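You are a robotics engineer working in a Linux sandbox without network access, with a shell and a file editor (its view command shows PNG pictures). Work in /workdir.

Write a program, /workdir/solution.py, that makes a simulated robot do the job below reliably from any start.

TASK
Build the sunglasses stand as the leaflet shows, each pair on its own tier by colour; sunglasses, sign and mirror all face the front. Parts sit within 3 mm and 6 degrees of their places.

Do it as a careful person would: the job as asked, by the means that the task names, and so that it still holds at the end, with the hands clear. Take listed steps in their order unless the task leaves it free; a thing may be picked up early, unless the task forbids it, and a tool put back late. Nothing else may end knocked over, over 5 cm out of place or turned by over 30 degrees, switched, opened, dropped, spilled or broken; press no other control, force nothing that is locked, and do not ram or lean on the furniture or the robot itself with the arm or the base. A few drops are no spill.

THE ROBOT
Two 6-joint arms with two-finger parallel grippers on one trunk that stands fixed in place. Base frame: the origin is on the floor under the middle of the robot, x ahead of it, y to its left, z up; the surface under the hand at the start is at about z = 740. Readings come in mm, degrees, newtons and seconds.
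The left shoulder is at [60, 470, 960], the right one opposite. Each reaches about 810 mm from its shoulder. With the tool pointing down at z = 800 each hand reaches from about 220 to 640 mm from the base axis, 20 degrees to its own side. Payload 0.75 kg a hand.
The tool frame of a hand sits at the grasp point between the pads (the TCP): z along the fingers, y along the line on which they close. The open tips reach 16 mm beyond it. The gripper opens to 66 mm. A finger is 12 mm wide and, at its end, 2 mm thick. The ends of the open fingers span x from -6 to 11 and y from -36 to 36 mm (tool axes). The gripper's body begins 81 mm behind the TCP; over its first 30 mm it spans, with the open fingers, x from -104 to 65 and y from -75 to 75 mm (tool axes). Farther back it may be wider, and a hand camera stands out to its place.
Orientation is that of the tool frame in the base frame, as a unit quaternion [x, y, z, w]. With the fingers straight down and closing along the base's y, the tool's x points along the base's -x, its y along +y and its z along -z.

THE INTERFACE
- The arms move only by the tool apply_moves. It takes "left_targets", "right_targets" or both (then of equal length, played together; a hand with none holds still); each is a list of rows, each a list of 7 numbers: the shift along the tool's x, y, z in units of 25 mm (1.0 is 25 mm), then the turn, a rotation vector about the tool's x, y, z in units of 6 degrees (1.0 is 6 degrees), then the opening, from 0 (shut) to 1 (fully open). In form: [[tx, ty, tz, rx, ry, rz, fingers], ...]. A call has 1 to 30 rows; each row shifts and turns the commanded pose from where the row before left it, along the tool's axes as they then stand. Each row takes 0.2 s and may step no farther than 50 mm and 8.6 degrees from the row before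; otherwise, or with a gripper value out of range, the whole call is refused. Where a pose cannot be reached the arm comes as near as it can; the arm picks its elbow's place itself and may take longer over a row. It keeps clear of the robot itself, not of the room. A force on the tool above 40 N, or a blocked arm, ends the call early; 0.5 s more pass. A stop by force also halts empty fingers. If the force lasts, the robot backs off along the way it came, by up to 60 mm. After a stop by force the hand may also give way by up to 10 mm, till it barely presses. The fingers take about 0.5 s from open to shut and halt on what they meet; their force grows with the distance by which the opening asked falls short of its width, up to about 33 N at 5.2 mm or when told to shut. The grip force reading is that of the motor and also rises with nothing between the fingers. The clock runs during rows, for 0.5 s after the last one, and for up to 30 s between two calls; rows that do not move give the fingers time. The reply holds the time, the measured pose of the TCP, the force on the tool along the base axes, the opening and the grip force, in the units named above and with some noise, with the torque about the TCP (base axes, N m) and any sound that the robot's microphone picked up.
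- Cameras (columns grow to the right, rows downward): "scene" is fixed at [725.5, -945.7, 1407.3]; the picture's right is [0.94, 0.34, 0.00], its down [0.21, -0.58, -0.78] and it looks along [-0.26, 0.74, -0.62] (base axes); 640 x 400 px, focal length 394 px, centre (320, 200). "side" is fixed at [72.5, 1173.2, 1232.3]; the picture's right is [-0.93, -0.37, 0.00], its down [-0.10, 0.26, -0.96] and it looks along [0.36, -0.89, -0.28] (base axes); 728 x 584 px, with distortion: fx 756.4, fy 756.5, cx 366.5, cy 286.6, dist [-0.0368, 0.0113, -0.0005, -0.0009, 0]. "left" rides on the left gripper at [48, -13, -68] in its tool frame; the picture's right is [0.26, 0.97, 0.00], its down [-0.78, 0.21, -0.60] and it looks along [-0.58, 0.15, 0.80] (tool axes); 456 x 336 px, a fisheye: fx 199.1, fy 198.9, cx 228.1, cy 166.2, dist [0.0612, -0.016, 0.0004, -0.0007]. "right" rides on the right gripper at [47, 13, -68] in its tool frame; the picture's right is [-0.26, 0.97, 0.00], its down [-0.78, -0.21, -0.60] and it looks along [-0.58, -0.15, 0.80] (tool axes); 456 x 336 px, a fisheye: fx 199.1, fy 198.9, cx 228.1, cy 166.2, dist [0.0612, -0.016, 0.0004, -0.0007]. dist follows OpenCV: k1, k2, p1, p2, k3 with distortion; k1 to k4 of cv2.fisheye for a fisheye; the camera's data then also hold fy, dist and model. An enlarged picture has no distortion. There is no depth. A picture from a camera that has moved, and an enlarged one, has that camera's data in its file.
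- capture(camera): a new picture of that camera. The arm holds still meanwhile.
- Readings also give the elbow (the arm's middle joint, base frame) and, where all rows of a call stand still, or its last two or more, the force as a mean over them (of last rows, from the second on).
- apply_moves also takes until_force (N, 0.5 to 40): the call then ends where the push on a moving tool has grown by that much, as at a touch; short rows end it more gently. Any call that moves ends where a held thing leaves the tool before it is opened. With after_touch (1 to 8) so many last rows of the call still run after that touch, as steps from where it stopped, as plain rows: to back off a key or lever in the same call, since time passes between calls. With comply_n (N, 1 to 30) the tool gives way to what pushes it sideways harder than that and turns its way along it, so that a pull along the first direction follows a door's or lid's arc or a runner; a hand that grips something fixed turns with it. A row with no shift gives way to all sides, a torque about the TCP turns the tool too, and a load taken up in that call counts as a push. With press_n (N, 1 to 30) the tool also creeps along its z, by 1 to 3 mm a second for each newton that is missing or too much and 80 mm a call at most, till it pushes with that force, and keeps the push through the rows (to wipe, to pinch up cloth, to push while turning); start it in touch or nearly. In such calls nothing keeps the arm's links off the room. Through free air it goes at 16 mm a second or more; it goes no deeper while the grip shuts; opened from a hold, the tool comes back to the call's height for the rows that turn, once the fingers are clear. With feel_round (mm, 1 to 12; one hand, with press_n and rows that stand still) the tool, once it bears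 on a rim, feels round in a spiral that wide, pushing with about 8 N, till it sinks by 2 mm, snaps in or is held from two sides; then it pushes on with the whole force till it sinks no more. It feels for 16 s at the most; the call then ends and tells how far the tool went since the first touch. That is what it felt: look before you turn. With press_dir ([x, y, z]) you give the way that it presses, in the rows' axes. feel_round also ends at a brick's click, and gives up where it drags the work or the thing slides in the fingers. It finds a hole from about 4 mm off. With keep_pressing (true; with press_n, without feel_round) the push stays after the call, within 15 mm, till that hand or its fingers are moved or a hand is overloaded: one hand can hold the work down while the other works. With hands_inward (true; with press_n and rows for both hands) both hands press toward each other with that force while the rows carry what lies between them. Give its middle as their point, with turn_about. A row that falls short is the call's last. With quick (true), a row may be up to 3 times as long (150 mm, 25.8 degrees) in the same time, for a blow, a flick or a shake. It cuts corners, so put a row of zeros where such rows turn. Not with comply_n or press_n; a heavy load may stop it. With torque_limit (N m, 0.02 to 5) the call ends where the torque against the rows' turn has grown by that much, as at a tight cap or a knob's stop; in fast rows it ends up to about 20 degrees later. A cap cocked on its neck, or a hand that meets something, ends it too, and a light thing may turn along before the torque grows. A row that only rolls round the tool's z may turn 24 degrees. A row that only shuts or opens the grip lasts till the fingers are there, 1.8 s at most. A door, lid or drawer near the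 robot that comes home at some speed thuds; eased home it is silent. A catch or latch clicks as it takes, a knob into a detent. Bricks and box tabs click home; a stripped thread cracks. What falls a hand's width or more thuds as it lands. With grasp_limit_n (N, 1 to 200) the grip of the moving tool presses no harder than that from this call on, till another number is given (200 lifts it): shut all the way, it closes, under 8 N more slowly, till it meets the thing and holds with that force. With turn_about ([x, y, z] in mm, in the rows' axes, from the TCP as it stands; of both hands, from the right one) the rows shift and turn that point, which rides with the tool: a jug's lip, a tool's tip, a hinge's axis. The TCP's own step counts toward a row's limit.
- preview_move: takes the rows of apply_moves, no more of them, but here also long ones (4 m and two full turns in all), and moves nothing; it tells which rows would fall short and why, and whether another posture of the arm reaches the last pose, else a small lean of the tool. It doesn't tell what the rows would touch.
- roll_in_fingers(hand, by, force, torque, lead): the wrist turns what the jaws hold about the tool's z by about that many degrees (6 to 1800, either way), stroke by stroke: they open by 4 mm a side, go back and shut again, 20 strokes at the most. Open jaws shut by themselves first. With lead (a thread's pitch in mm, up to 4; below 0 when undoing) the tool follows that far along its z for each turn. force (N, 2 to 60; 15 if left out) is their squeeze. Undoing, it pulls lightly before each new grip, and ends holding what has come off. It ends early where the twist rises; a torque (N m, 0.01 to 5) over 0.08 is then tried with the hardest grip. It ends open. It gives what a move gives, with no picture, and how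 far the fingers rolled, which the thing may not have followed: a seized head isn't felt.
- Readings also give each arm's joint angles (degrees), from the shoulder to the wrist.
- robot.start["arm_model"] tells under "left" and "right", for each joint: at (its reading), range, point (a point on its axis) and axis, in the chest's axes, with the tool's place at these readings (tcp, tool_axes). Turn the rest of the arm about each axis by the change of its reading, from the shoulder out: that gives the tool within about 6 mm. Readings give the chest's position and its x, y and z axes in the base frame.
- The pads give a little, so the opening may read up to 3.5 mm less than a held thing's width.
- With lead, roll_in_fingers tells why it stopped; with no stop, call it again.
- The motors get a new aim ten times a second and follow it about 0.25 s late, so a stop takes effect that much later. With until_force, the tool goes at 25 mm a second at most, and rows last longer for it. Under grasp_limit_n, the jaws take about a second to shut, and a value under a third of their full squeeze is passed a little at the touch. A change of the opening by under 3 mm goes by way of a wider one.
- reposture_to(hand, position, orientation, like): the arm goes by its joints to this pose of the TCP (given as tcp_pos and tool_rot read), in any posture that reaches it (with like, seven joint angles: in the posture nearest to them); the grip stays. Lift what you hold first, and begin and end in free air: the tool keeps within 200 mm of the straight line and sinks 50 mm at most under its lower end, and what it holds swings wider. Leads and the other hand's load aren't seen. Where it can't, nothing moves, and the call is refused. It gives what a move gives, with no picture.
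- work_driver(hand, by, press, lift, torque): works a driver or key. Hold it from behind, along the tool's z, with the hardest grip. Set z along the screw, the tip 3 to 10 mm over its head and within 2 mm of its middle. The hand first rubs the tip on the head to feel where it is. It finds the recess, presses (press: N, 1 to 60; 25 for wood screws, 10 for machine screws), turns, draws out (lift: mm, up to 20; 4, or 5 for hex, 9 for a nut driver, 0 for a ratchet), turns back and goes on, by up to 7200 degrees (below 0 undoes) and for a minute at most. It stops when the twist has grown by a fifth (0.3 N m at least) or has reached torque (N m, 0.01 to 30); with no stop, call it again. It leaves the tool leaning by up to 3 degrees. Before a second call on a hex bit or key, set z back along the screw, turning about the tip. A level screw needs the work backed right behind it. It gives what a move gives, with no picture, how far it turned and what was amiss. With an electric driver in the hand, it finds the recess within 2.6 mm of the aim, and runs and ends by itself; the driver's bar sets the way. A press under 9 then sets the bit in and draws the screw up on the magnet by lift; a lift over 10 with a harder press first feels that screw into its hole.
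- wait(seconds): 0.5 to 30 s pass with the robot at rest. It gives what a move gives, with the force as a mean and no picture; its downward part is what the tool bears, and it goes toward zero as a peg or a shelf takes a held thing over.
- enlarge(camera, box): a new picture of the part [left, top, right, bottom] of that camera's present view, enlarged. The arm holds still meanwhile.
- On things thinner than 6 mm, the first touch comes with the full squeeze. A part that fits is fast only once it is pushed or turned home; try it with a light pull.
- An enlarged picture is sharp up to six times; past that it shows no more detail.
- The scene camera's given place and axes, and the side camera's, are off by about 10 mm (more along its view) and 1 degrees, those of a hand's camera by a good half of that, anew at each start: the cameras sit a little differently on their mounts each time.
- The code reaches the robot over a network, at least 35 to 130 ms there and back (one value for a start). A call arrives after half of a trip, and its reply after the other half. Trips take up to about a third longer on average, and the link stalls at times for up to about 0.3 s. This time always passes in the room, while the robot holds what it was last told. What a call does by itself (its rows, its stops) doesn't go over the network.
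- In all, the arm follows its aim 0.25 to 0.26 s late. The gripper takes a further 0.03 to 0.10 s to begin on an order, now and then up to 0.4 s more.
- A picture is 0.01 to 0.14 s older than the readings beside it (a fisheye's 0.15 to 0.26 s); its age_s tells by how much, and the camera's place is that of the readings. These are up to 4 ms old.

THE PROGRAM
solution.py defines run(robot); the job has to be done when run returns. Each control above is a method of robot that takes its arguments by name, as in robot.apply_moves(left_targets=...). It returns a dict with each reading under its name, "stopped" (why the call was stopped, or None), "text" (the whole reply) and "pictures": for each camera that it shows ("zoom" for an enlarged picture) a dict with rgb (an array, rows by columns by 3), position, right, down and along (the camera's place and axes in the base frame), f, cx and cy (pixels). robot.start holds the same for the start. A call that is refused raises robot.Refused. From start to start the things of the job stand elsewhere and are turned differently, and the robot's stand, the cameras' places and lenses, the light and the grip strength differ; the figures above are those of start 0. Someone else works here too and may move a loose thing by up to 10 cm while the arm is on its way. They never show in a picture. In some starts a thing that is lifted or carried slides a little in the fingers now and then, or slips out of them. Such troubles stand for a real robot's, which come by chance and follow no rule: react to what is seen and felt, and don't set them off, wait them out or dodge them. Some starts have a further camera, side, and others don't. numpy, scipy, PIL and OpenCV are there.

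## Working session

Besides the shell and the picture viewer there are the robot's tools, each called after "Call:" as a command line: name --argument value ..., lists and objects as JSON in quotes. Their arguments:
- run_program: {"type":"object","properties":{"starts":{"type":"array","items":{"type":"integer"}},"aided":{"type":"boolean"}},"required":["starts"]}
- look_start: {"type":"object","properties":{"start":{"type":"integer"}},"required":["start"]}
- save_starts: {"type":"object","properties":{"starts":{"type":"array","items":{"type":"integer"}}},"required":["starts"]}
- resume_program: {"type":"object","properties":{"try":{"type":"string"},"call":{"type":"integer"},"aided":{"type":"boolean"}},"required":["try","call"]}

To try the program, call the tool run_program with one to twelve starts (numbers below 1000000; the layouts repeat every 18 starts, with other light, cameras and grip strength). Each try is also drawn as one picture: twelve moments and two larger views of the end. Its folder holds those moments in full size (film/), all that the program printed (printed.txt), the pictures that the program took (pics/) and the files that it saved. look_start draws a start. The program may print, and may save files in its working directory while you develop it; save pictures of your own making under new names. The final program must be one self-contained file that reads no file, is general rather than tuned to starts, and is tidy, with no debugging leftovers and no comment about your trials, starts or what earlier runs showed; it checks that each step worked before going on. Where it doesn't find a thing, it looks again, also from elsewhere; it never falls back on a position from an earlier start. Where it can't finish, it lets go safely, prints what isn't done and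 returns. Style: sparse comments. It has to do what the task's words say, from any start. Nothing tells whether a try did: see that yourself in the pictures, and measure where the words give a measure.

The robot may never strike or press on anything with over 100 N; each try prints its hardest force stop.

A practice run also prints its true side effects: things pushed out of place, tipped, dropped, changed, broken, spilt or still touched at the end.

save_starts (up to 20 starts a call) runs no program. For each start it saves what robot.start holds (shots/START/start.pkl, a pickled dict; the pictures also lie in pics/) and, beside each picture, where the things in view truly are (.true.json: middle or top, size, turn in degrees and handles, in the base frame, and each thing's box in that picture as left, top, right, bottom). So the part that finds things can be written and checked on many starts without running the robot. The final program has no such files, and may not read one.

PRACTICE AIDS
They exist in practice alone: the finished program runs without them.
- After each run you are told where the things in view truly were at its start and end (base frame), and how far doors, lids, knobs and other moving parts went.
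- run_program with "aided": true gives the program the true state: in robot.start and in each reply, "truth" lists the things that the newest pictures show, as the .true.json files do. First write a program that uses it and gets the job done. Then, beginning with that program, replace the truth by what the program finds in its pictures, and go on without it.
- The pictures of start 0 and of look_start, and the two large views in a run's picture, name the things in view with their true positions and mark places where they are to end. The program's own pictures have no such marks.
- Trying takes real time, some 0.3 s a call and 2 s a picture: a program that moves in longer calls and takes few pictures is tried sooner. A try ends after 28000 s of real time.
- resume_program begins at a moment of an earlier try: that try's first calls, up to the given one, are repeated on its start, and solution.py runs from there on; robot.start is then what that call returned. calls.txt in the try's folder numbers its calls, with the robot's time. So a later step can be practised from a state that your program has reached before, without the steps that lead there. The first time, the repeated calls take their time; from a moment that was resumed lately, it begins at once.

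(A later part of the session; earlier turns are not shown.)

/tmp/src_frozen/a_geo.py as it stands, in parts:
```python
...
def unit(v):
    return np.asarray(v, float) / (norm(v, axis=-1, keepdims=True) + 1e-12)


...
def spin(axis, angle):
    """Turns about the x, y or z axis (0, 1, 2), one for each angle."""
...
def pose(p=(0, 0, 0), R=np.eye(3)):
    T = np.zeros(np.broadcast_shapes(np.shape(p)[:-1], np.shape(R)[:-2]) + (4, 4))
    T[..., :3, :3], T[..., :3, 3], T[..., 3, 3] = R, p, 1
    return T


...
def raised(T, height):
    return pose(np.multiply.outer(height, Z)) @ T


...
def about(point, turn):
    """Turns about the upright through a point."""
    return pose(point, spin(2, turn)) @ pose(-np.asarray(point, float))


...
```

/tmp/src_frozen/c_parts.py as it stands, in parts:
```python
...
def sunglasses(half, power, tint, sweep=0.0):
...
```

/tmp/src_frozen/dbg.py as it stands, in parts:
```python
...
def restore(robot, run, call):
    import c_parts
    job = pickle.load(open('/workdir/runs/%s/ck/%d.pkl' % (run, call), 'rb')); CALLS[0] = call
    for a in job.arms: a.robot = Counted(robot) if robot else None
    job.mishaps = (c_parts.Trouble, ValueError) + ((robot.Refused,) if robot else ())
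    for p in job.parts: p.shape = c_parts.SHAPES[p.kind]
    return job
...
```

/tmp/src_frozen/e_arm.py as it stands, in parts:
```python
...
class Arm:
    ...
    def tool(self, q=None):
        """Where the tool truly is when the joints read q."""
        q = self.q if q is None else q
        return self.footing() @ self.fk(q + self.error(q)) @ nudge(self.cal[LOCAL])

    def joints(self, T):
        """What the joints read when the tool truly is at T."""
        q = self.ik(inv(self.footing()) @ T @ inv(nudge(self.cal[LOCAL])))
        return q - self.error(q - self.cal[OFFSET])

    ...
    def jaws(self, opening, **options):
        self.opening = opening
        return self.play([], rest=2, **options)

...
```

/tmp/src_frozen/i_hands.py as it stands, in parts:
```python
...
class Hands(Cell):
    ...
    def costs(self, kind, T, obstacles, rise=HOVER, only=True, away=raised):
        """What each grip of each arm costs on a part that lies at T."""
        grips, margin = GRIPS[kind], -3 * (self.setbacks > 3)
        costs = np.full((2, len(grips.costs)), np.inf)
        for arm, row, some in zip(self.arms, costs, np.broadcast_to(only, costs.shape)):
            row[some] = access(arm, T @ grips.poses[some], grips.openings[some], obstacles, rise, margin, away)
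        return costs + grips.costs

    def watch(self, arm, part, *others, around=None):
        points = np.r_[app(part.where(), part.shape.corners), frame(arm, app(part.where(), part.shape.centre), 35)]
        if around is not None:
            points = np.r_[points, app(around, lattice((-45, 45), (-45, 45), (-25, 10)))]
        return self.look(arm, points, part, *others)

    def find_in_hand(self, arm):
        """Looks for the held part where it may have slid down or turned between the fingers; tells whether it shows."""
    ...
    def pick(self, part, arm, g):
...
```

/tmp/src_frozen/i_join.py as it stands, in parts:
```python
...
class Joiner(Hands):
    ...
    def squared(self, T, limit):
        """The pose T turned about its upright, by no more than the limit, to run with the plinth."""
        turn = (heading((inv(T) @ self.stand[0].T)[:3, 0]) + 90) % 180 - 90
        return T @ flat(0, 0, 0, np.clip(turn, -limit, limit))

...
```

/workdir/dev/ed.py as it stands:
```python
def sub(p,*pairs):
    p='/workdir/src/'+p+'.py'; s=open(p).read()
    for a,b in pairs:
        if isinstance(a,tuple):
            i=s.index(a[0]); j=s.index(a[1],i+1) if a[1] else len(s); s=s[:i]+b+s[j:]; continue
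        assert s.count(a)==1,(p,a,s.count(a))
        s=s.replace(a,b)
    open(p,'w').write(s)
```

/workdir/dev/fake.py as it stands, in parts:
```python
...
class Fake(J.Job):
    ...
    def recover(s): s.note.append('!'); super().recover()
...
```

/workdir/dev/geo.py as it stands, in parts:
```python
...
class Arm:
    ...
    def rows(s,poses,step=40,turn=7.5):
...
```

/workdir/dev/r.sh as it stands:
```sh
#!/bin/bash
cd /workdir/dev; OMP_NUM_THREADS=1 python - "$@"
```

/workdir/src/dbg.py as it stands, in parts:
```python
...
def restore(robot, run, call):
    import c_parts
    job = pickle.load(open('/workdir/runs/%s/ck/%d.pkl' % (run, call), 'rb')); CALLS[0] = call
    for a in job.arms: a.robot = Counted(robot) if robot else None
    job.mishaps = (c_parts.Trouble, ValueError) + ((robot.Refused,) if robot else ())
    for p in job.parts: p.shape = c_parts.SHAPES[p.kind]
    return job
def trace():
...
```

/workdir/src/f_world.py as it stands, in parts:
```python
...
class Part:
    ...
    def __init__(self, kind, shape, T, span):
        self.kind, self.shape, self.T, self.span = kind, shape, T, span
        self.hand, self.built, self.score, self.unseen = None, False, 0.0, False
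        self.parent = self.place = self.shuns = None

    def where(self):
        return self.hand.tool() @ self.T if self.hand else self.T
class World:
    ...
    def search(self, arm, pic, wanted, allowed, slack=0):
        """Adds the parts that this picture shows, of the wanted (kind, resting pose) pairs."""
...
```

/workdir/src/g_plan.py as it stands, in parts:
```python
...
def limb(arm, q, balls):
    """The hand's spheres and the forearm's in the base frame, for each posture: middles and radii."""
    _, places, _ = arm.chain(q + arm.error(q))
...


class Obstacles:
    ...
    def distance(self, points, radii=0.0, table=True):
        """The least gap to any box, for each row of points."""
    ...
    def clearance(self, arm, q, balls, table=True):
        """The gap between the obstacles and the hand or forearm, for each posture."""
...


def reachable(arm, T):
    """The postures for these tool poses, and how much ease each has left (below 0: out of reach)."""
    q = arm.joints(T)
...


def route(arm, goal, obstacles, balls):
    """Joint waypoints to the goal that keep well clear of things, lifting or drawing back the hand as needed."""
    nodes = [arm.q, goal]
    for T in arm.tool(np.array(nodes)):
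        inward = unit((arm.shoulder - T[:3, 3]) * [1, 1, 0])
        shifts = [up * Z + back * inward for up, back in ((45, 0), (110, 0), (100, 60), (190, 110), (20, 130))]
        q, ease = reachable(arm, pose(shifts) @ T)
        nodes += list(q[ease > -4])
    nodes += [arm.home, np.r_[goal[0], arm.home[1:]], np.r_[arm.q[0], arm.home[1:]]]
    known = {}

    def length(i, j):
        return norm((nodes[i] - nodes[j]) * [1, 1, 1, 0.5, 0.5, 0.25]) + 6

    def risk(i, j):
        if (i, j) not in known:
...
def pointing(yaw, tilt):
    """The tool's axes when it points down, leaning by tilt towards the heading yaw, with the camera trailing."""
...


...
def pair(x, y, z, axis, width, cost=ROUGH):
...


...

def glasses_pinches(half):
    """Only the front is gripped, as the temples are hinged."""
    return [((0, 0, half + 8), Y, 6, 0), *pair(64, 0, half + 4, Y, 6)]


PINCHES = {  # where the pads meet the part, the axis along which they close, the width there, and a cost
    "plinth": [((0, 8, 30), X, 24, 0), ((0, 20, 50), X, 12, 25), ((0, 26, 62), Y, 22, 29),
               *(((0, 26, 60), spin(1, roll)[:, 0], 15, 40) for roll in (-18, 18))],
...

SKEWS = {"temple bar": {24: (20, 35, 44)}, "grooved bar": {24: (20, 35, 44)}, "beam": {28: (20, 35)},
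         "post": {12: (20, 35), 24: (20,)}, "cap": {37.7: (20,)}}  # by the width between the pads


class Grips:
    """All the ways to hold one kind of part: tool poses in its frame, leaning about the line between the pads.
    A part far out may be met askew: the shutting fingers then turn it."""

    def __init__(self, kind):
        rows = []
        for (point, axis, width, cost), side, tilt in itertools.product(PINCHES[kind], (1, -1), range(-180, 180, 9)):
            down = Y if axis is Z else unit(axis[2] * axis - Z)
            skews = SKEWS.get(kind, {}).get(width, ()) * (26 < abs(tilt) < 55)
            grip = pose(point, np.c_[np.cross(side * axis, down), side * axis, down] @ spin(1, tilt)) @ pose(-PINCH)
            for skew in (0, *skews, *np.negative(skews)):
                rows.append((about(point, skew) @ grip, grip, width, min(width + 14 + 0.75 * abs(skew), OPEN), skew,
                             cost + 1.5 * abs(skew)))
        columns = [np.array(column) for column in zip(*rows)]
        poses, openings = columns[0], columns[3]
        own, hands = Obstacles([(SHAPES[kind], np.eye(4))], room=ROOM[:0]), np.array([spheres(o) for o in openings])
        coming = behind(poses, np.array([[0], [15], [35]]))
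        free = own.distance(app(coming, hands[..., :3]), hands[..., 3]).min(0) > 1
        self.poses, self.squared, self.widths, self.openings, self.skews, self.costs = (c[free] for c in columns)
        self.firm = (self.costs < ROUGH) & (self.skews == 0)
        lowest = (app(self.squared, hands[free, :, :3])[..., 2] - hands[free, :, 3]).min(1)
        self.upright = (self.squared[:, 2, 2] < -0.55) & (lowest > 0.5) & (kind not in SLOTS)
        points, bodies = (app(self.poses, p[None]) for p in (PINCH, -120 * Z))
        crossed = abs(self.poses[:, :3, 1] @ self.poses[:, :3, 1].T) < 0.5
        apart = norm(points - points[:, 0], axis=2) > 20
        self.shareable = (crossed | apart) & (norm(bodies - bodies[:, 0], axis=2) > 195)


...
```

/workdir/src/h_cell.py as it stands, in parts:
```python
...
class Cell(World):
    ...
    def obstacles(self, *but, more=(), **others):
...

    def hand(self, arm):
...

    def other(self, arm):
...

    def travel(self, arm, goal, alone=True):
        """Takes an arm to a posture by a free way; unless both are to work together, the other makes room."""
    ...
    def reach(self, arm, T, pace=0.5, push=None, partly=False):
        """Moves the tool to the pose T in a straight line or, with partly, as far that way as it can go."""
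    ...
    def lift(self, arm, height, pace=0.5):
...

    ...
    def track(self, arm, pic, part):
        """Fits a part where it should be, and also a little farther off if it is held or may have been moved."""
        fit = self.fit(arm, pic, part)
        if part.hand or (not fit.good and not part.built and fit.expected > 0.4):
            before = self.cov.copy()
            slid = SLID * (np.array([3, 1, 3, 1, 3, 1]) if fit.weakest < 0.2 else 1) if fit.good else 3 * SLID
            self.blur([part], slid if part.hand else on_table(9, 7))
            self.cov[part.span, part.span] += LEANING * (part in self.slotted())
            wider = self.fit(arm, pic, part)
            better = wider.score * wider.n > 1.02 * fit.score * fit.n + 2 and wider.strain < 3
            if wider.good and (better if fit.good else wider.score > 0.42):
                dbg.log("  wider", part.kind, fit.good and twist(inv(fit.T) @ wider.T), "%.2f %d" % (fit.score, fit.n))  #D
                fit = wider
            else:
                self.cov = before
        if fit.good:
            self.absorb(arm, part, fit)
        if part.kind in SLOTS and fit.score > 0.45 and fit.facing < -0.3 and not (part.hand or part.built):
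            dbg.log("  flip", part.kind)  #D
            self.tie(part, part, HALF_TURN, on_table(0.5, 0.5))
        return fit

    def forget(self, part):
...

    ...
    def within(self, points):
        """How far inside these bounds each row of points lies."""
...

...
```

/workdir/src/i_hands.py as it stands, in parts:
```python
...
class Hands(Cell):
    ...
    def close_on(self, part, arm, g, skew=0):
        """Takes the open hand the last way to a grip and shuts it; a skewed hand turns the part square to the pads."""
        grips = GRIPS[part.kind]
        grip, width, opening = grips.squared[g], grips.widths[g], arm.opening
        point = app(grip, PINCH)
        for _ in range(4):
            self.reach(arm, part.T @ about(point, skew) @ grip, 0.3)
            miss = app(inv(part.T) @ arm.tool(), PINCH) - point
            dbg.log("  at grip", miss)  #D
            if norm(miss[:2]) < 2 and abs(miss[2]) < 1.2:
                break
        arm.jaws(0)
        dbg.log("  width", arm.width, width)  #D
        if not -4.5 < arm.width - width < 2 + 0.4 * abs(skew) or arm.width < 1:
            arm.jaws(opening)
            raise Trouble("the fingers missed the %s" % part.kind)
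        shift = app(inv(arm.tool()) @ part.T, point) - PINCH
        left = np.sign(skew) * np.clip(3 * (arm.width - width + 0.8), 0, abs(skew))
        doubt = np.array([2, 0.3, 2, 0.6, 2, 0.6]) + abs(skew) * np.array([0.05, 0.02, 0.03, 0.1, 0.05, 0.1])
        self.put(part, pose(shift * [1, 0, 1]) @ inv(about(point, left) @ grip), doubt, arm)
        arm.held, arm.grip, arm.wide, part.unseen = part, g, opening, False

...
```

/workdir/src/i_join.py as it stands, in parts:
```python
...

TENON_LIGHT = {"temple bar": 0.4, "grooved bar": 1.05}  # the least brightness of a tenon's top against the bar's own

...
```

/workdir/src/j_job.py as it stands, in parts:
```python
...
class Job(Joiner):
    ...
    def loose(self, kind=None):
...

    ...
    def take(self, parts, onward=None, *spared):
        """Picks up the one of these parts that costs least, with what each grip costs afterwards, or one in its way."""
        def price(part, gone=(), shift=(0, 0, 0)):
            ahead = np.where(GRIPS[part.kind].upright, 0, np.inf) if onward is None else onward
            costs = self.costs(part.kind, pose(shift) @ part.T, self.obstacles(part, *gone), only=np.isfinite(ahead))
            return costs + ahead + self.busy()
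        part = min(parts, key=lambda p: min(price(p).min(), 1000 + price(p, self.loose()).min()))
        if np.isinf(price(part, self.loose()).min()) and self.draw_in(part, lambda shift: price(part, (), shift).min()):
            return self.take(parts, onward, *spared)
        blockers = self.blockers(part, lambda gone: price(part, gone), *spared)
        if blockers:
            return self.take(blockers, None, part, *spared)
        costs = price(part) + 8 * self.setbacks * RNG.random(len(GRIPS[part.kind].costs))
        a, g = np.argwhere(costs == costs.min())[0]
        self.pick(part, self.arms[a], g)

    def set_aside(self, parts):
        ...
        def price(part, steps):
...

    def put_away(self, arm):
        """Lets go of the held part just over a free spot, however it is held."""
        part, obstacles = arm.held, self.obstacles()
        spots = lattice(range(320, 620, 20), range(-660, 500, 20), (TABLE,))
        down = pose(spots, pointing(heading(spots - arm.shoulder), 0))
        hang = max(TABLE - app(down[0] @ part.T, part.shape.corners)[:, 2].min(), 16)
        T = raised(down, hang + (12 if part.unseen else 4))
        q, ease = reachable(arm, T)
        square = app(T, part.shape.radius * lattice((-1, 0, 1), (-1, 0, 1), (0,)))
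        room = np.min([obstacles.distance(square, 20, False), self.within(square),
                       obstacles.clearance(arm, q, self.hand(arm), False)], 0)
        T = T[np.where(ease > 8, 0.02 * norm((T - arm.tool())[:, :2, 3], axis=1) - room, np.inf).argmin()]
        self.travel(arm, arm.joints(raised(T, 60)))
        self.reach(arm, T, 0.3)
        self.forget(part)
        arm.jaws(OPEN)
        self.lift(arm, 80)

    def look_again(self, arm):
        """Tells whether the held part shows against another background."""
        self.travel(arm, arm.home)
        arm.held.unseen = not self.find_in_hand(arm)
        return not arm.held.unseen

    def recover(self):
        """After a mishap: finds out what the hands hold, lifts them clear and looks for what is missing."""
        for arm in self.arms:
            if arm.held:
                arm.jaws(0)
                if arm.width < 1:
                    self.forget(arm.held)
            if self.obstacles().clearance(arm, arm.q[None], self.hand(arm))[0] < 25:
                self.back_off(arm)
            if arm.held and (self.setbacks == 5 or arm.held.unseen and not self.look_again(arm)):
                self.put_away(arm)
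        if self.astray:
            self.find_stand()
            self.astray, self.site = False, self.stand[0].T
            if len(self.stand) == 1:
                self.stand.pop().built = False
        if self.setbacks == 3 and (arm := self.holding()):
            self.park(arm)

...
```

```bash
cd /workdir; n=$(grep -n "no free way" runs/038_start233/log.txt | head -1 | cut -d: -f1); sed -n "$((n-8)),$((n+16))p" runs/038_start233/log.txt | grep -v -e '  found' -e '  tried' | cut -c1-170; n=$(grep -n "has gone" runs/038_start230/log.txt | head -1 | cut -d: -f1); sed -n "$((n-5)),$((n+8))p" runs/038_start230/log.txt | grep -v -e '  found' -e '  tried' | cut -c1-170; ls runs/038_start233/ck | tr '\n' ' '
```

```text
 805   carry   [-0.1 -0.   0.1  0.2  0.1 -0.1] [-5.3  9.1 -2.9]
 807 L129 l pink[0.49 0.43 0.82 n472 s0.1] gbar[0.69 0.54 0.77 n105 s0.6] beam[0.56 0.48 0.98 n175 s1.2] post[0.63 0.53 0.73 n86 s0.3] teal[0.67 0.56 0.90 n203 s0.5] !gba
 807   lay [-0.  -0.1  1.6  0.2  0.1 -0.2] [0. 0.]
 807   try 0 True [0. 0.] [0. 0.]
 811 L130 l pink[0.54 0.49 0.85 n500 s0.6] gbar[0.71 0.53 0.73 n199 s0.5] beam[0.47 0.27 0.98 n135 s0.5] post[0.62 0.51 0.88 n86 s0.1] teal[0.66 0.58 0.90 n205 s0.5] !gba
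 812   RESULT pink sunglasses True 0.54 0.49 [ 0.1 -0.   0.  -0.3 -0.3 -0.5]
 813 CHECKPOINT 507 post
 814 GRASP post right 87 [382.4  60.6 739.9] tilt 27.0 skew 0 at [ 0.  0. 40.]
 818 TROUBLE no free way for the right arm 
 818 CHECKPOINT 508 post
 819 GRASP post right 87 [382.4  60.6 739.9] tilt 27.0 skew 0 at [ 0.  0. 40.]
 819 TROUBLE no free way for the right arm 
 820 CHECKPOINT 508 post
 821 GRASP post right 87 [382.4  60.6 739.9] tilt 27.0 skew 0 at [ 0.  0. 40.]
 821 TROUBLE no free way for the right arm 
 821 CHECKPOINT 508 post
 822 GRASP post right 93 [382.4  60.6 739.9] tilt 45.0 skew 0 at [ 0.  0. 40.]
 831 L131 r post[0.56 0.51 0.97 n158 s0.6]
 835 L132 r post[0.58 0.50 0.96 n261 s1.1]
 836   at grip [-1.7  0.4 -0. ]
 837   width 22.7 24
 840 L133 r post[0.63 0.59 0.97 n209 s0.6]
 840   held [ 0.2  0.   0.5  0.4  0.2 -0.4]
 847 L134 r post[0.66 0.58 0.98 n211 s0.1] post[0.66 0.50 0.75 n62 s0.7] pink[0.54 0.51 0.83 n78 s0.6] tbar[0.66 0.53 0.88 n109 s0.5] beam[0.78 0.43 0.97 n68 s0.5] gbar[0
 850   carry   [ 1.8 -0.3  0.  -0.3  0.   0.2] [ 3.2  6.6 -0.4]
 640 L103 r tbar[0.76 0.57 0.98 n315 s0.3] cap[0.67 0.55 0.99 n122 s0.9]
 643 L104 r !tbar[0.00 0.01 0.02 n320 s0.0] cap[0.52 0.44 0.97 n86 s0.8]
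 643   forget temple bar [ 490.1 -358.5  740.1]
 644 TROUBLE the temple bar has gone 
 649 L105 r cap[0.83 0.50 0.98 n154 s1.2] gbar[0.67 0.58 0.89 n140 s0.5]
 654 L106 r tbar[0.71 0.63 0.91 n426 s0.6]
 657 L107 r tbar[0.68 0.51 0.96 n423 s0.2]
 659 L108 r tbar[0.68 0.51 0.96 n423 s0.1]
 659 IDENTIFY temple bar [27.8  9.5 25.2  4.7] 2 [0.7, 0.55, 0.71, 0.48] [  0.    0.    1.  739.1]
 660 CHECKPOINT 417 temple bar
102.pkl 114.pkl 130.pkl 138.pkl 153.pkl 163.pkl 179.pkl 189.pkl 206.pkl 217.pkl 232.pkl 240.pkl 255.pkl 264.pkl 278.pkl 289.pkl 305.pkl 316.pkl 331.pkl 341.pkl 358.pkl 366.pkl 382.pkl 390.pkl 40.pkl 421.pkl 431.pkl 463.pkl 473.pkl 488.pkl 507.pkl 508.pkl 523.pkl 531.pkl 546.pkl 555.pkl 570.pkl 582.pkl 594.pkl 86.pkl 
```

```bash
cd /workdir; dev/r.sh <<'EOF'
from fake import *
job=dbg.restore(None,'038_start233',508); arm=job.arms[0]; other=job.arms[1]
p=[p for p in job.loose('post')][0]; G=J.GRIPS['post']
goal=arm.joints(J.raised(p.T@G.poses[87],55)); arm.opening=G.openings[87]
ob=job.obstacles(balls=J.limb(other,other.q,job.hand(other))); balls=job.hand(arm)
print(arm.q,goal,other.q,ob.clearance(arm,np.array([arm.q,goal]),balls),arm.width,arm.opening, G.openings[93])
T=arm.tool(goal); inward=unit((arm.shoulder-T[:3,3])*[1,1,0])
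for up,back in ((20,0),(45,0),(110,0),(100,60),(190,110),(20,130),(200,0),(170,40)):
    q,e=J.reachable(arm,pose(up*Z+back*inward)@T); qs=np.linspace(goal,q,12); print(up,back,e.round(),ob.clearance(arm,qs,balls).round())
print(job.costs('post',p.T,job.obstacles(p)).min(1), job.costs('post',p.T,job.obstacles(p))[0,[87,93]])
EOF
```

```text
[-15.57 -18.42 112.54  -0.44  85.7   -0.48] [ 67.65  57.74  41.88 -26.95  74.77 -98.43] [ 15.55 -18.53 112.56  -0.03  85.74   0.38] [50.   12.75] 38.2 38.0 38.0
20 0 11.0 [13. 13. 13. 14. 15. 16. 17. 18. 19. 21. 22. 23.]
45 0 8.0 [13. 13. 15. 18. 20. 23. 22. 20. 18. 17. 16. 16.]
110 0 -17.0 [13. 15. 22. 24. 22. 22. 22. 23. 24. 27. 31. 32.]
100 60 31.0 [13. 14. 19. 10.  2. -4. -8. -6.  2.  5. -0. -6.]
190 110 30.0 [13. 20.  6. -1.  4. 14.  6.  2. -1. -1. 16. 22.]
20 130 30.0 [ 13.   7.   4.   6.  -3. -12. -19. -14. -12. -11. -17. -17.]
200 0 -17.0 [13. 21. 19. 17. 17. 21. 30. 41. 42. 43. 46. 48.]
170 40 9.0 [13. 19. 16. 11. 10. 10. 17. 29. 28. 29. 31. 33.]
[9.22 2.18] [ 9.22 13.7 ]
```

```bash
cd /workdir; sed -n 1,105p src/a_geo.py | grep -v '^$'; grep -v '^$' src/b_shape.py
```

```text
"""Builds the sunglasses stand with two arms, guided by the hand cameras."""
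import itertools
import cv2
import numpy as np
from numpy.linalg import norm
from scipy.spatial import ConvexHull
from scipy.spatial.transform import Rotation
cv2.setNumThreads(1)
RNG = np.random.default_rng(0)
X, Y, Z = np.eye(3)
TABLE = 740.0
class Trouble(Exception):
    """A step that did not work."""
# ---------------------------------------------------------------- geometry (mm and degrees)
def unit(v):
    return np.asarray(v, float) / (norm(v, axis=-1, keepdims=True) + 1e-12)
def rot(v):
    return cv2.Rodrigues(np.radians(np.asarray(v, float)))[0]
def rotvec(R):
    return np.degrees(Rotation.from_matrix(R[..., :3, :3]).as_rotvec())
def spin(axis, angle):
    """Turns about the x, y or z axis (0, 1, 2), one for each angle."""
    a, i, j = np.radians(angle), (axis + 1) % 3, (axis + 2) % 3
    R = np.zeros(np.shape(a) + (3, 3))
    R[..., axis, axis] = 1
    R[..., i, i] = R[..., j, j] = np.cos(a)
    R[..., j, i] = np.sin(a)
    R[..., i, j] = -R[..., j, i]
    return R
def pose(p=(0, 0, 0), R=np.eye(3)):
    T = np.zeros(np.broadcast_shapes(np.shape(p)[:-1], np.shape(R)[:-2]) + (4, 4))
    T[..., :3, :3], T[..., :3, 3], T[..., 3, 3] = R, p, 1
    return T
def flat(x, y, z, yaw=0):
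    return pose((x, y, z), spin(2, yaw))
def inv(T):
    R = np.swapaxes(T[..., :3, :3], -1, -2)
    return pose(-(R @ T[..., :3, 3:])[..., 0], R)
def app(T, points):
    if T.ndim == 2:
        return np.asarray(points, float) @ T[:3, :3].T + T[:3, 3]
    return points @ np.swapaxes(T[..., :3, :3], -1, -2) + T[..., None, :3, 3]
def raised(T, height):
    return pose(np.multiply.outer(height, Z)) @ T
def behind(T, distance):
    return T @ pose(np.multiply.outer(distance, -Z))
def nudge(x):
    return pose(x[:3], rot(x[3:]))
def twist(T):
    return np.r_[T[:3, 3], rotvec(T)]
def adjoint(T):
    """Carries small motions from the frame T to the frame that T is given in."""
    R = T[:3, :3]
    return np.block([[R, np.radians(np.cross(T[:3, 3], R.T).T)], [np.zeros((3, 3)), R]])
def heading(v):
    return np.degrees(np.arctan2(v[..., 1], v[..., 0]))
def ramp(x, a, b):
    return np.clip((x - a) / (b - a), 0, 1)
def lattice(*axes):
    return np.array(list(itertools.product(*axes)), float)
def about(point, turn):
    """Turns about the upright through a point."""
    return pose(point, spin(2, turn)) @ pose(-np.asarray(point, float))
HALF_TURN = flat(0, 0, 0, 180)
from a_geo import *  #D
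# ---------------------------------------------------------------- shapes
OAK, WALNUT, YELLOW, TEAL, PINK, RED, PRINT, BLANK, BLACK, WHITE, GLASS, ANY = range(12)
FIX, COUNTS = [], []  #D
def moved(solids, T):
    normals = solids[..., :3] @ T[:3, :3].T
    return np.dstack([normals, solids[..., 3] + normals @ T[:3, 3]])
class Shape:
    """A thing as edge samples to fit to pictures, spots of known tint, and boxes that hide and obstruct.
    A sample holds its point, direction, two face normals, rounding, tint and weight (below 0 within a face)."""
    def __init__(self, rough=0.14):
        self.rough, self.plain = rough, True
        self.edges, self.spots, self.frames, self.halves, self.slack = [], [], [], [], []
    def line(self, a, b, n1, n2, radius, tint, weight=1.0, gap=2.0):
        a, b = np.array(a, float), np.array(b, float)
        n = max(round(norm(b - a) / gap), min(8, 1 + int(norm(b - a) / 0.5)))
        n = FIX.pop(0) if FIX else n  #D
        COUNTS.append(n)  #D
        for t in (np.arange(n) + 0.5) / n:
            self.edges.append([*(a + t * (b - a)), *unit(b - a), *n1, *n2, radius, tint, weight])
        return self
    def box(self, frame, size, slack=0.3):
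        self.frames.append(frame)
        self.halves.append(np.array(size) / 2)
        self.slack.append(np.ones(3) * slack)
        return self
    def patch(self, centre, u, v, normal, tint):
        steps = [np.linspace(-0.75, 0.75, int(np.clip(norm(w) / 4, 1, 7)) + 1) for w in (u, v)]
        self.spots += [[*(centre + i * u + j * v), *normal, tint] for i, j in lattice(*steps)]
        return self
    def block(self, x, y, z0, z1, sx, sy, corner, bevel, tint, plain=True):
        self.box(pose((x, y, (z0 + z1) / 2)), (sx, sy, z1 - z0), 0.25 + 0.3 * np.array([corner, corner, bevel]))
        centre, end = np.array([x, y, 0.0]), max(corner, bevel) + 0.5
        for n, t, depth, width in ((X, Y, sx, sy), (-X, Y, sx, sy), (Y, X, sy, sx), (-Y, X, sy, sx)):
            for z, up in ((z1 - bevel, Z), (z0 + bevel, -Z)):
                mid = centre + n * (depth / 2 - bevel) + Z * z
                self.line(mid - t * (width / 2 - end), mid + t * (width / 2 - end), n, up, bevel, tint)
            if plain:
                self.patch(centre + n * depth / 2 + Z * (z0 + z1) / 2, t * width / 2, Z * (z1 - z0) / 2, n, tint)
        for z, up in ((z1, Z), (z0, -Z)):
            self.patch(centre + Z * z, X * sx / 2, Y * sy / 2, up, tint)
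        for i, j in itertools.product((1, -1), repeat=2):
            foot = centre + [i * (sx / 2 - corner), j * (sy / 2 - corner), 0]
            self.line(foot + Z * (z0 + bevel + 0.5), foot + Z * (z1 - bevel - 0.5), i * X, j * Y, corner, tint)
        return self
    def tenon(self, y, z0, z1, sx, sy, tint, inset=1.3, rise=1.4):
        self.box(pose((0, y, (z0 + z1 - rise) / 2)), (sx, sy, z1 - z0 - rise))
        self.box(pose((0, y, z1 - rise)), (sx - 2 * inset, sy - 2 * inset, 2 * rise))
        ways, half = np.array([X, Y, -X, -Y]), np.array([sx, sy, 0]) / 2
        for n, t in zip(ways, np.roll(ways, -1, 0)):
            slant = unit(rise * n + inset * Z)
            for z, size, faces in ((z0, half, (n, -Z)), (z1 - rise, half, (n, slant)), (z1, half - inset, (slant, Z))):
                mid, reach = y * Y + z * Z + n * size, t * (size - 0.5)
                self.line(mid - reach, mid + reach, *faces, 0, tint, gap=1.5)
            foot = y * Y + (n + t) * half
            self.line(foot + Z * (z0 + 0.7), foot + Z * (z1 - rise - 0.5), n, t, 0, tint, gap=1.5)
            self.patch(y * Y + n * half + Z * (z0 + z1) / 2, t * half, Z * (z1 - z0) / 2, n, tint)
        return self
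    def hole(self, x, y, z, sx, sy, tint, face=Z):
        for n, t, depth, width in ((X, Y, sx, sy), (-X, Y, sx, sy), (Y, X, sy, sx), (-Y, X, sy, sx)):
            mid = np.array([x, y, z]) + n * depth / 2
            self.line(mid - t * (width / 2 - 0.5), mid + t * (width / 2 - 0.5), face, -n, 0, tint, -1.0, 1.2)
        return self
    def loop(self, points, side, face, radius, tint, weight=1.0):
        """A closed edge in an upright plane, between a face and the outer (1) or inner (-1) wall, or printed (0)."""
        along = unit(np.roll(points, -1, 0) - np.roll(points, 1, 0))
        for p, t in zip(points, along):
            self.edges.append([*p, *t, *(side * np.cross(Y, t) if side else face), *face, radius, tint, weight])
        return self
    def rod(self, a, b, thick, high, radius, tint, capped=False):
        a, b = np.array(a, float), np.array(b, float)
        way = unit(b - a)
        side = unit(np.cross(Z, way))
        up = np.cross(way, side)
        self.box(pose((a + b) / 2, np.c_[way, side, up]), (norm(b - a), thick, high), 0.25 + 0.3 * radius)
        u, v = side * (thick / 2 - radius), up * (high / 2 - radius)
        for i, j in itertools.product((1, -1), repeat=2):
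            self.line(a + i * u + j * v, b + i * u + j * v, i * side, j * up, radius, tint)
        self.spots += [[*p, *up, tint] for p in np.linspace(a, b, 2 + int(norm(b - a) / 12)) + up * high / 2]
        end = b - radius * way
        for i in (1, -1) if capped else ():
            self.line(end + i * u - v, end + i * u + v, i * side, way, radius, tint)
            self.line(end + i * v - u, end + i * v + u, i * up, way, radius, tint)
        return self
    def plate(self, points, thick, radius, tint):
        """An upright plate whose outline, less the rounding, runs through these points."""
        centre = points.mean(0)
        for face in (Y, -Y):
            self.loop(points + face * (thick / 2 - radius), 1, face, radius, tint)
            self.spots += [[*p, *face, tint] for p in points[::5] + face * thick / 2]
        corners = abs(points - centre)
        for corner in (corners[np.argmax(corners @ [np.cos(t), 0, np.sin(t)])] for t in np.radians([15, 45, 62, 80])):
            self.box(pose(centre), 2 * corner + Y * (thick - 2), (0.3, thick / 2 - 1.5, 0.3))
        return self
    def solids(self, grow):
        normals = np.r_[np.eye(3), -np.eye(3)]
        return np.concatenate([moved(np.c_[normals, np.tile(half, 2)][None], frame)
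                               for frame, half in zip(self.frames, self.halves + grow)])
    def holds(self, points):
        return (abs(app(inv(self.frames), points)) < self.halves[:, None]).all(2).any(0)
    def rests(self):
        """The poses in which the shape can lie on the plane z = 0 when it is not upright."""
        volumes, poses, downs = self.halves.prod(1), [], [-Z]
        middle = volumes @ self.frames[:, :3, 3] / volumes.sum()
        for down in ConvexHull(self.corners).equations[:, :3]:
            T = pose(R=Rotation.align_vectors(-Z, down)[0].as_matrix()) @ pose(-middle)
            points = app(T, self.corners)
            height = -points[:, 2].min()
            foot = cv2.convexHull(points[points[:, 2] < 0.8 - height, :2].astype(np.float32))
            if cv2.pointPolygonTest(foot, (0, 0), True) > 0.22 * height and (downs @ down).max() < 0.99:
                poses.append(raised(T, height))
                downs += [down, down * [-1, -1, 1] if self.period == 180 else down]
        return poses
    def done(self, prune=True):
        E, self.frames, self.halves = np.array(self.edges), np.array(self.frames), np.array(self.halves)
        if prune:
            corner = E[:, :3] + (E[:, 6:9] + E[:, 9:12]) * E[:, 12:13]
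            a, b = (self.holds(corner + s * 0.6 * (E[:, 6:9] - E[:, 9:12])) for s in (1, -1))
            buried = self.holds(corner + 0.6 * (E[:, 6:9] + E[:, 9:12]))
            foot = buried & b & ~a & (E[:, 11] < -0.99)
            E[foot, :3], E[foot, 9:12], E[foot, 12], E[foot, 14] = corner[foot], Z, 0, 0.3
            self.keep = foot | ~(a | b | buried) | (E[:, 14] < 0)  #D
            E = E[foot | ~(a | b | buried) | (E[:, 14] < 0)]
        self.edges, self.core, self.screen = E, self.solids(-np.array(self.slack)), self.solids(0.7)
        spots = np.array(self.spots)
        self.spots = spots[~self.holds(spots[:, :3] + 0.5 * spots[:, 3:6])]
        self.corners = np.vstack([app(F, h * lattice(*[(-1, 1)] * 3)) for F, h in zip(self.frames, self.halves)])
        self.low, self.high = self.corners.min(0), self.corners.max(0)
        gaps = norm(self.corners[:, None] - self.corners * [-1, -1, 1], axis=2).min(1)
        self.plain = len(set(self.spots[:, 6])) == 1
        self.period = 180 if gaps.max() < 1 and self.plain else 360
        self.centre, self.radius = (self.low + self.high) / 2, norm(self.high - self.low) / 2
        return self
def oval(x, z, a, b, power, corner=None):
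    """Evenly spaced points round an upright superellipse or, with a corner's size, a rounded oblong."""
    t = np.radians(np.arange(0.5, 361))
    half, size = np.array([a, 1, b]), np.array([corner or a, 1, corner or b])
    p = np.c_[np.cos(t), 0 * t, np.sin(t)]
    p = p / norm(p, power, axis=1, keepdims=True) * size + np.sign(p) * (half - size)
    way = np.r_[0, np.cumsum(norm(np.diff(p, axis=0), axis=1))]
    return np.array([np.interp(np.arange(100) / 100 * way[-1], way, v) for v in p.T]).T + [x, 0, z]
```

```bash
cd /workdir; cat > /tmp/g3.py <<'EOF'
import glob,re,collections,numpy as np
D=collections.defaultdict(list)
for f in sorted(glob.glob('/workdir/runs/03[0-8]*/log.txt')):
    cur=None
    for l in open(f):
        m=re.search(r'GRASP (\w+) sunglasses (\w+) (\d+) .* tilt (\S+) skew .* at \[ 0',l)
        if 'GRASP' in l: cur=m and (m[1],float(m[4])); st=0
        if not cur: continue
        if '  width' in l: st=1
        if 'RESULT' in l or 'TROUBLE' in l: st=0
        m=re.search(r' L\d+ . !?%s\[(\S+) (\S+) (\S+) n(\d+)'%cur[0],l)
        if m and st: D[cur[1]].append([float(x) for x in m.groups()])
for k in sorted(D): v=np.array(D[k]); print(k,len(v),np.median(v,0).round(2),v.min(0))
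EOF
python /tmp/g3.py
```

```text
-63.0 10 [4.70e-01 4.20e-01 6.90e-01 4.74e+02] [  0.37   0.35   0.53 189.  ]
-54.0 28 [  0.53   0.4    0.75 265.5 ] [  0.33   0.3    0.42 174.  ]
-45.0 25 [  0.54   0.44   0.75 295.  ] [  0.41   0.28   0.6  215.  ]
-36.0 36 [  0.5    0.39   0.76 330.  ] [  0.44   0.3    0.59 178.  ]
-27.0 37 [  0.57   0.41   0.74 289.  ] [  0.48   0.23   0.39 119.  ]
-18.0 57 [  0.63   0.49   0.82 233.  ] [  0.51   0.2    0.55 136.  ]
-9.0 5 [  0.59   0.51   0.85 249.  ] [  0.58   0.46   0.75 217.  ]
0.0 447 [  0.58   0.46   0.8  277.  ] [1.20e-01 2.00e-02 3.00e-01 1.19e+02]
9.0 211 [  0.57   0.48   0.79 317.  ] [2.90e-01 4.00e-02 4.10e-01 1.34e+02]
18.0 278 [  0.55   0.5    0.79 342.  ] [  0.4    0.2    0.31 151.  ]
27.0 172 [  0.53   0.49   0.78 376.5 ] [  0.39   0.22   0.5  211.  ]
36.0 102 [  0.54   0.52   0.79 361.5 ] [  0.45   0.38   0.5  195.  ]
45.0 37 [  0.54   0.51   0.81 434.  ] [  0.47   0.36   0.68 294.  ]
54.0 25 [  0.54   0.52   0.78 500.  ] [  0.45   0.36   0.64 350.  ]
```

```bash
cd /workdir/dev; python - <<'EOF'
from ed import sub
sub('a_geo',('''def about(point, turn):
    """Turns about the upright through a point."""
    return pose(point, spin(2, turn)) @''','''def about(point, turn, axis=2):
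    """Turns about a line through a point, as a rule the upright."""
    return pose(point, spin(axis, turn)) @'''))
sub('g_plan',(('def glasses_pinches(half):','PINCHES = {'),'''def glasses_pinches(half):
    """Only the front is gripped, as the temples are hinged, and off its middle, where a finger jams between the rims."""
    return [*pair(3.5, 0, half + 8, Y, 6, 0), *pair(64, 0, half + 4, Y, 6), *pair(36.5, 0, 2 * half - 4, Y, 6),
            *(((x, 2.5, half), Z, 2 * half, ROUGH) for x in (-36.5, 36.5))]


'''),
(('SKEWS = {','        columns = [np.array'),'''SKEWS = {"temple bar": {24: (20, 35, 44)}, "grooved bar": {24: (20, 35, 44)}, "beam": {28: (20, 35)},
         "post": {12: (20, 35), 24: (20,)}, "cap": {37.7: (20,)}}  # by the width between the pads


def skews(kind, width, tilt):
    """A part far out may be met askew: the shutting fingers then turn it or, if it is sunglasses, tip it forward."""
    if "sunglasses" in kind:
        return (14, 28) * (width == 6 and abs(tilt) < 55)
    angles = SKEWS.get(kind, {}).get(width, ()) * (26 < abs(tilt) < 55)
    return *angles, *np.negative(angles)


class Grips:
    """All the ways to hold one kind of part: tool poses in its frame, leaning about the line between the pads."""

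    def __init__(self, kind):
        rows, self.pivot = [], 0 if "sunglasses" in kind else 2
        for (point, axis, width, cost), side, tilt in itertools.product(PINCHES[kind], (1, -1), range(-180, 180, 9)):
            down = Y if axis is Z else unit(axis[2] * axis - Z)
            grip = pose(point, np.c_[np.cross(side * axis, down), side * axis, down] @ spin(1, tilt)) @ pose(-PINCH)
            for skew in (0, *skews(kind, width, tilt)):
                opening = min(width + 14 + 0.75 * abs(skew), OPEN)
                rows.append((about(point, skew, self.pivot) @ grip, grip, width, opening, skew, cost + 1.5 * abs(skew)))
'''),
('''        shifts = [up * Z + back * inward for up, back in ((45, 0), (110, 0), (100, 60), (190, 110), (20, 130))]
''','''        shifts = [up * Z + back * inward
                  for up, back in ((45, 0), (110, 0), (100, 60), (170, 40), (190, 110), (260, 90), (20, 130))]
'''))
sub('i_hands',('self.reach(arm, part.T @ about(point, skew) @ grip, 0.3)','self.reach(arm, part.T @ about(point, skew, grips.pivot) @ grip, 0.3)'),
('inv(about(point, left) @ grip)','inv(about(point, left, grips.pivot) @ grip)'))
sub('i_join',('"grooved bar": 1.05}','"grooved bar": 0.76}'))
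sub('h_cell',('''        fit = self.fit(arm, pic, part)
        if part.hand or (not''','''        fit = self.fit(arm, pic, part)
        if part.hand and fit.strain < 2 and fit.weakest > 0.28:  # it may be seen edge-on or from very close
            fit.good |= fit.n > 12 and fit.score > (0.3 if fit.n > 25 else 0.55)
        if part.hand or (not'''))
sub('j_job',('''        costs = price(part) + 8 * self.setbacks * RNG.random(len(GRIPS[part.kind].costs))
        a, g = np.argwhere(costs == costs.min())[0]
        self.pick(part, self.arms[a], g)
''','''        poses = GRIPS[part.kind].poses
        costs = price(part) + 8 * self.setbacks * RNG.random(len(poses))
        for a, g in part.failed:
            costs[a] += 15 * (abs(poses - poses[g]) < [0.25, 0.25, 0.25, 8]).all((1, 2))
        a, g = np.argwhere(costs == costs.min())[0]
        part.failed.append((a, g))
        self.pick(part, self.arms[a], g)
        part.failed.clear()
'''),
(('    def put_away(self, arm):','    def recover(self):'),'''    def put_away(self, arm):
        """Lets go of the held part just over a free spot, and upright if the grip allows."""
        part, obstacles = arm.held, self.obstacles()
        level = inv(part.T)[:3, :3] if GRIPS[part.kind].upright[arm.grip] else pointing(0, 0)
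        T = pose(RNG.uniform((300, -660, TABLE), (640, 500, TABLE), (2000, 3)),
                 spin(2, RNG.uniform(0, 360, 2000)) @ level)
        lowest = app(T[0], self.hand(arm)[:, :3])[:, 2] - self.hand(arm)[:, 3]
        T = raised(T, TABLE - lowest.min() + (8 if part.unseen else 4))
        q, ease = reachable(arm, raised(T, np.array([[0], [60]])))
        T, q = T[ease.min(0) > 8], q[0, ease.min(0) > 8]
        ground = app(T @ part.T, part.shape.edges[::len(part.shape.edges) // 60, :3]) * [1, 1, 0] + (TABLE + 5) * Z
        room = np.min([obstacles.distance(ground, table=False), self.within(ground),
                       obstacles.clearance(arm, q, self.hand(arm), False)], 0)
        T = T[(0.02 * norm((T - arm.tool())[:, :2, 3], axis=1) - room).argmin()]
        dbg.log("PUTAWAY", part.kind, (T @ part.T)[:3, 3], room.max())  #D
        self.travel(arm, arm.joints(raised(T, 60)))
        self.reach(arm, T, 0.3)
        self.forget(part)
        arm.jaws(min(arm.width + 30, OPEN))
        self.lift(arm, 80)

    def look_again(self, arm):
        """Tells whether the held part shows against another background."""
        self.travel(arm, arm.home)
        arm.held.unseen = not (self.find_in_hand(arm) or arm.held in self.watch(arm, arm.held))
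        return not arm.held.unseen

'''))
sub('f_world',('        self.parent = self.place = self.shuns = None\n','        self.parent = self.place = self.shuns = None\n        self.failed = []\n'))
sub('dbg',("    for p in job.parts: p.shape = c_parts.SHAPES[p.kind]\n","    for p in job.parts: p.shape = c_parts.SHAPES[p.kind]; p.failed = []\n"))
EOF
cat res.py tp.py | head -70; ./r.sh <<'EOF'
import time; t=time.time()
from fake import *
print(time.time()-t)
for k,G in J.GRIPS.items(): print(k,len(G.costs),G.firm.sum(),G.upright.sum(),(G.skews!=0).sum())
job=dbg.restore(None,'038_start221',max(int(f[:-4]) for f in os.listdir('/workdir/runs/038_start221/ck'))); p=job.the('pink sunglasses'); G=J.GRIPS[p.kind]
c=job.costs(p.kind,p.T,job.obstacles(p))
for a in (0,1):
    for g in np.argsort(c[a])[:4]: print(a,g,c[a,g],G.skews[g],app(G.poses[g],J.PINCH),np.degrees(np.arctan2(G.squared[g][2,0],-G.squared[g][2,2])))
print(sorted(int(f[:-4]) for f in os.listdir('/workdir/runs/038_start221/ck')))
t=time.time(); J.sunglasses(23.2,2,J.PINK); print(time.time()-t)
for r in J.RESTS['pink sunglasses']: print(r[2])
EOF
grep CHECK ../runs/038_start221/log.txt | tail -12 | head -4
```

```text
from j_job import *
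def run(robot):
    r,c=open('/workdir/dev/res.txt').read().split()
    job=dbg.restore(robot,r,int(c))
    print(job.build()); job.withdraw(); dbg.save(job)
from j_job import *
def run(robot):
    robot=dbg.Counted(robot); job=Job(robot); job.survey()
    for kind in MORTISES:
        part=max(job.loose(kind),key=lambda p:norm(p.T[:3,3]-job.arms[0].shoulder))
        try: print(kind, part.T[:3,3], job.draw_in(part,lambda s:abs(norm(s)-70)), part.T[:3,3])
        except Trouble as t: print(t); job.recover()
    job.withdraw(); dbg.save(job)
1.6231036186218262
plinth 183 107 129 0
beam 646 104 302 216
temple bar 1012 66 502 424
grooved bar 1216 80 454 424
post 548 266 278 124
cap 704 160 168 64
sign 640 80 0 0
mirror 620 80 0 0
yellow sunglasses 494 116 306 204
teal sunglasses 492 116 306 204
pink sunglasses 502 116 306 204
0 0 inf 0 [ 3.5  0.  31. ] -180.0
0 1 inf 0 [ 3.5  0.  31. ] -171.0
0 2 inf 0 [ 3.5  0.  31. ] -162.0
0 3 inf 0 [ 3.5  0.  31. ] -153.0
1 196 23.18 14 [-3.5  0.  31. ] 9.0
1 89 23.36 14 [ 3.5  0.  31. ] 18.0
1 199 23.36 14 [-3.5  0.  31. ] 18.0
1 86 23.490949317229088 14 [ 3.5  0.  31. ] 9.0
[61, 136, 151, 164, 179, 187, 201, 211, 226, 236, 253, 267, 283, 291, 305, 313, 343, 351, 359, 369, 384, 394, 409, 421, 436, 444, 458, 466, 499, 509, 523, 531, 539, 549, 561, 572, 582, 589, 595, 601, 607, 613, 619, 625, 631]
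0.02868366241455078
[-0.    1.    0.04  1.97]
[ 0.   -0.07 -1.   44.47]
 928 CHECKPOINT 549 enter
 949 CHECKPOINT 561 enter
 968 CHECKPOINT 572 enter
 981 CHECKPOINT 582 pink sunglasses
```

```bash
cd /workdir; ls; ls src dev; wc -l src/*; cat dev/use.sh; cat solution.py; cp -r src bak_ctx14a
```

```text
bak_ctx10a
bak_ctx11a
bak_ctx12a
bak_ctx13a
bak_ctx5
bak_ctx6
bak_ctx7a
bak_ctx7b
bak_ctx8a
bak_ctx9a
bak_ctx9b
dev
pics
runs
shots
solution.py
src
start0
v
dev:
P.pkl
__pycache__
ba.py
bb.py
build.py
cap.py
chk.py
dv.py
ed.py
extra.pkl
extra.py
fake.py
fk.sh
geo.py
gl.py
ident.py
inh.py
lg.sh
mo.py
mont.py
mosaic.py
off.py
ov.py
ov2.py
ov3.py
ov4.py
p1.py
p2.py
p3.py
p4.py
par.py
pm.py
r.sh
rep.py
res.py
res.txt
smoke.py
solution_032.py
stub.py
sum.sh
t1.pkl
t1.py
t2.py
t20.py
t21.py
t22.py
t3.pkl
t3.py
t4.py
t5.py
t6.py
top.py
tp.py
tt.py
u1.py
u10.py
u2.py
u3.py
u4.py
u5.py
u6.py
u6b.py
u7.py
u8.py
u9.py
use.sh
vis.py
w1.py
w10.py
w11.py
w12.py
w13.py
w2.py
w3.py
w4.py
w5.py
w6.py
w7.py
w8.py
w9.py
why.py
x1.py
x2.py
x3.py
x4.py
x5.py
x6.py
x7.py

src:
__pycache__
a_geo.py
b_shape.py
c_parts.py
d_vision.py
dbg.py
e_arm.py
f_world.py
g_plan.py
h_cell.py
i_hands.py
i_join.py
j_job.py
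      0 src/__pycache__
    105 src/a_geo.py
    163 src/b_shape.py
    115 src/c_parts.py
    243 src/d_vision.py
     65 src/dbg.py
    224 src/e_arm.py
    253 src/f_world.py
    219 src/g_plan.py
    275 src/h_cell.py
    273 src/i_hands.py
    262 src/i_join.py
    435 src/j_job.py
   2632 total
#!/bin/bash
# use.sh module [run call]
sed -i "s/^from .* import run/from $1 import run/" /workdir/solution.py; [ -n "$2" ] && echo "$2 $3" > /workdir/dev/res.txt; true
import os, sys
os.environ['OMP_NUM_THREADS']=os.environ['OPENBLAS_NUM_THREADS']='1'
sys.path[:0]=['/workdir/src','/workdir/dev']
from j_job import runwc: src/__pycache__: Is a directory
```

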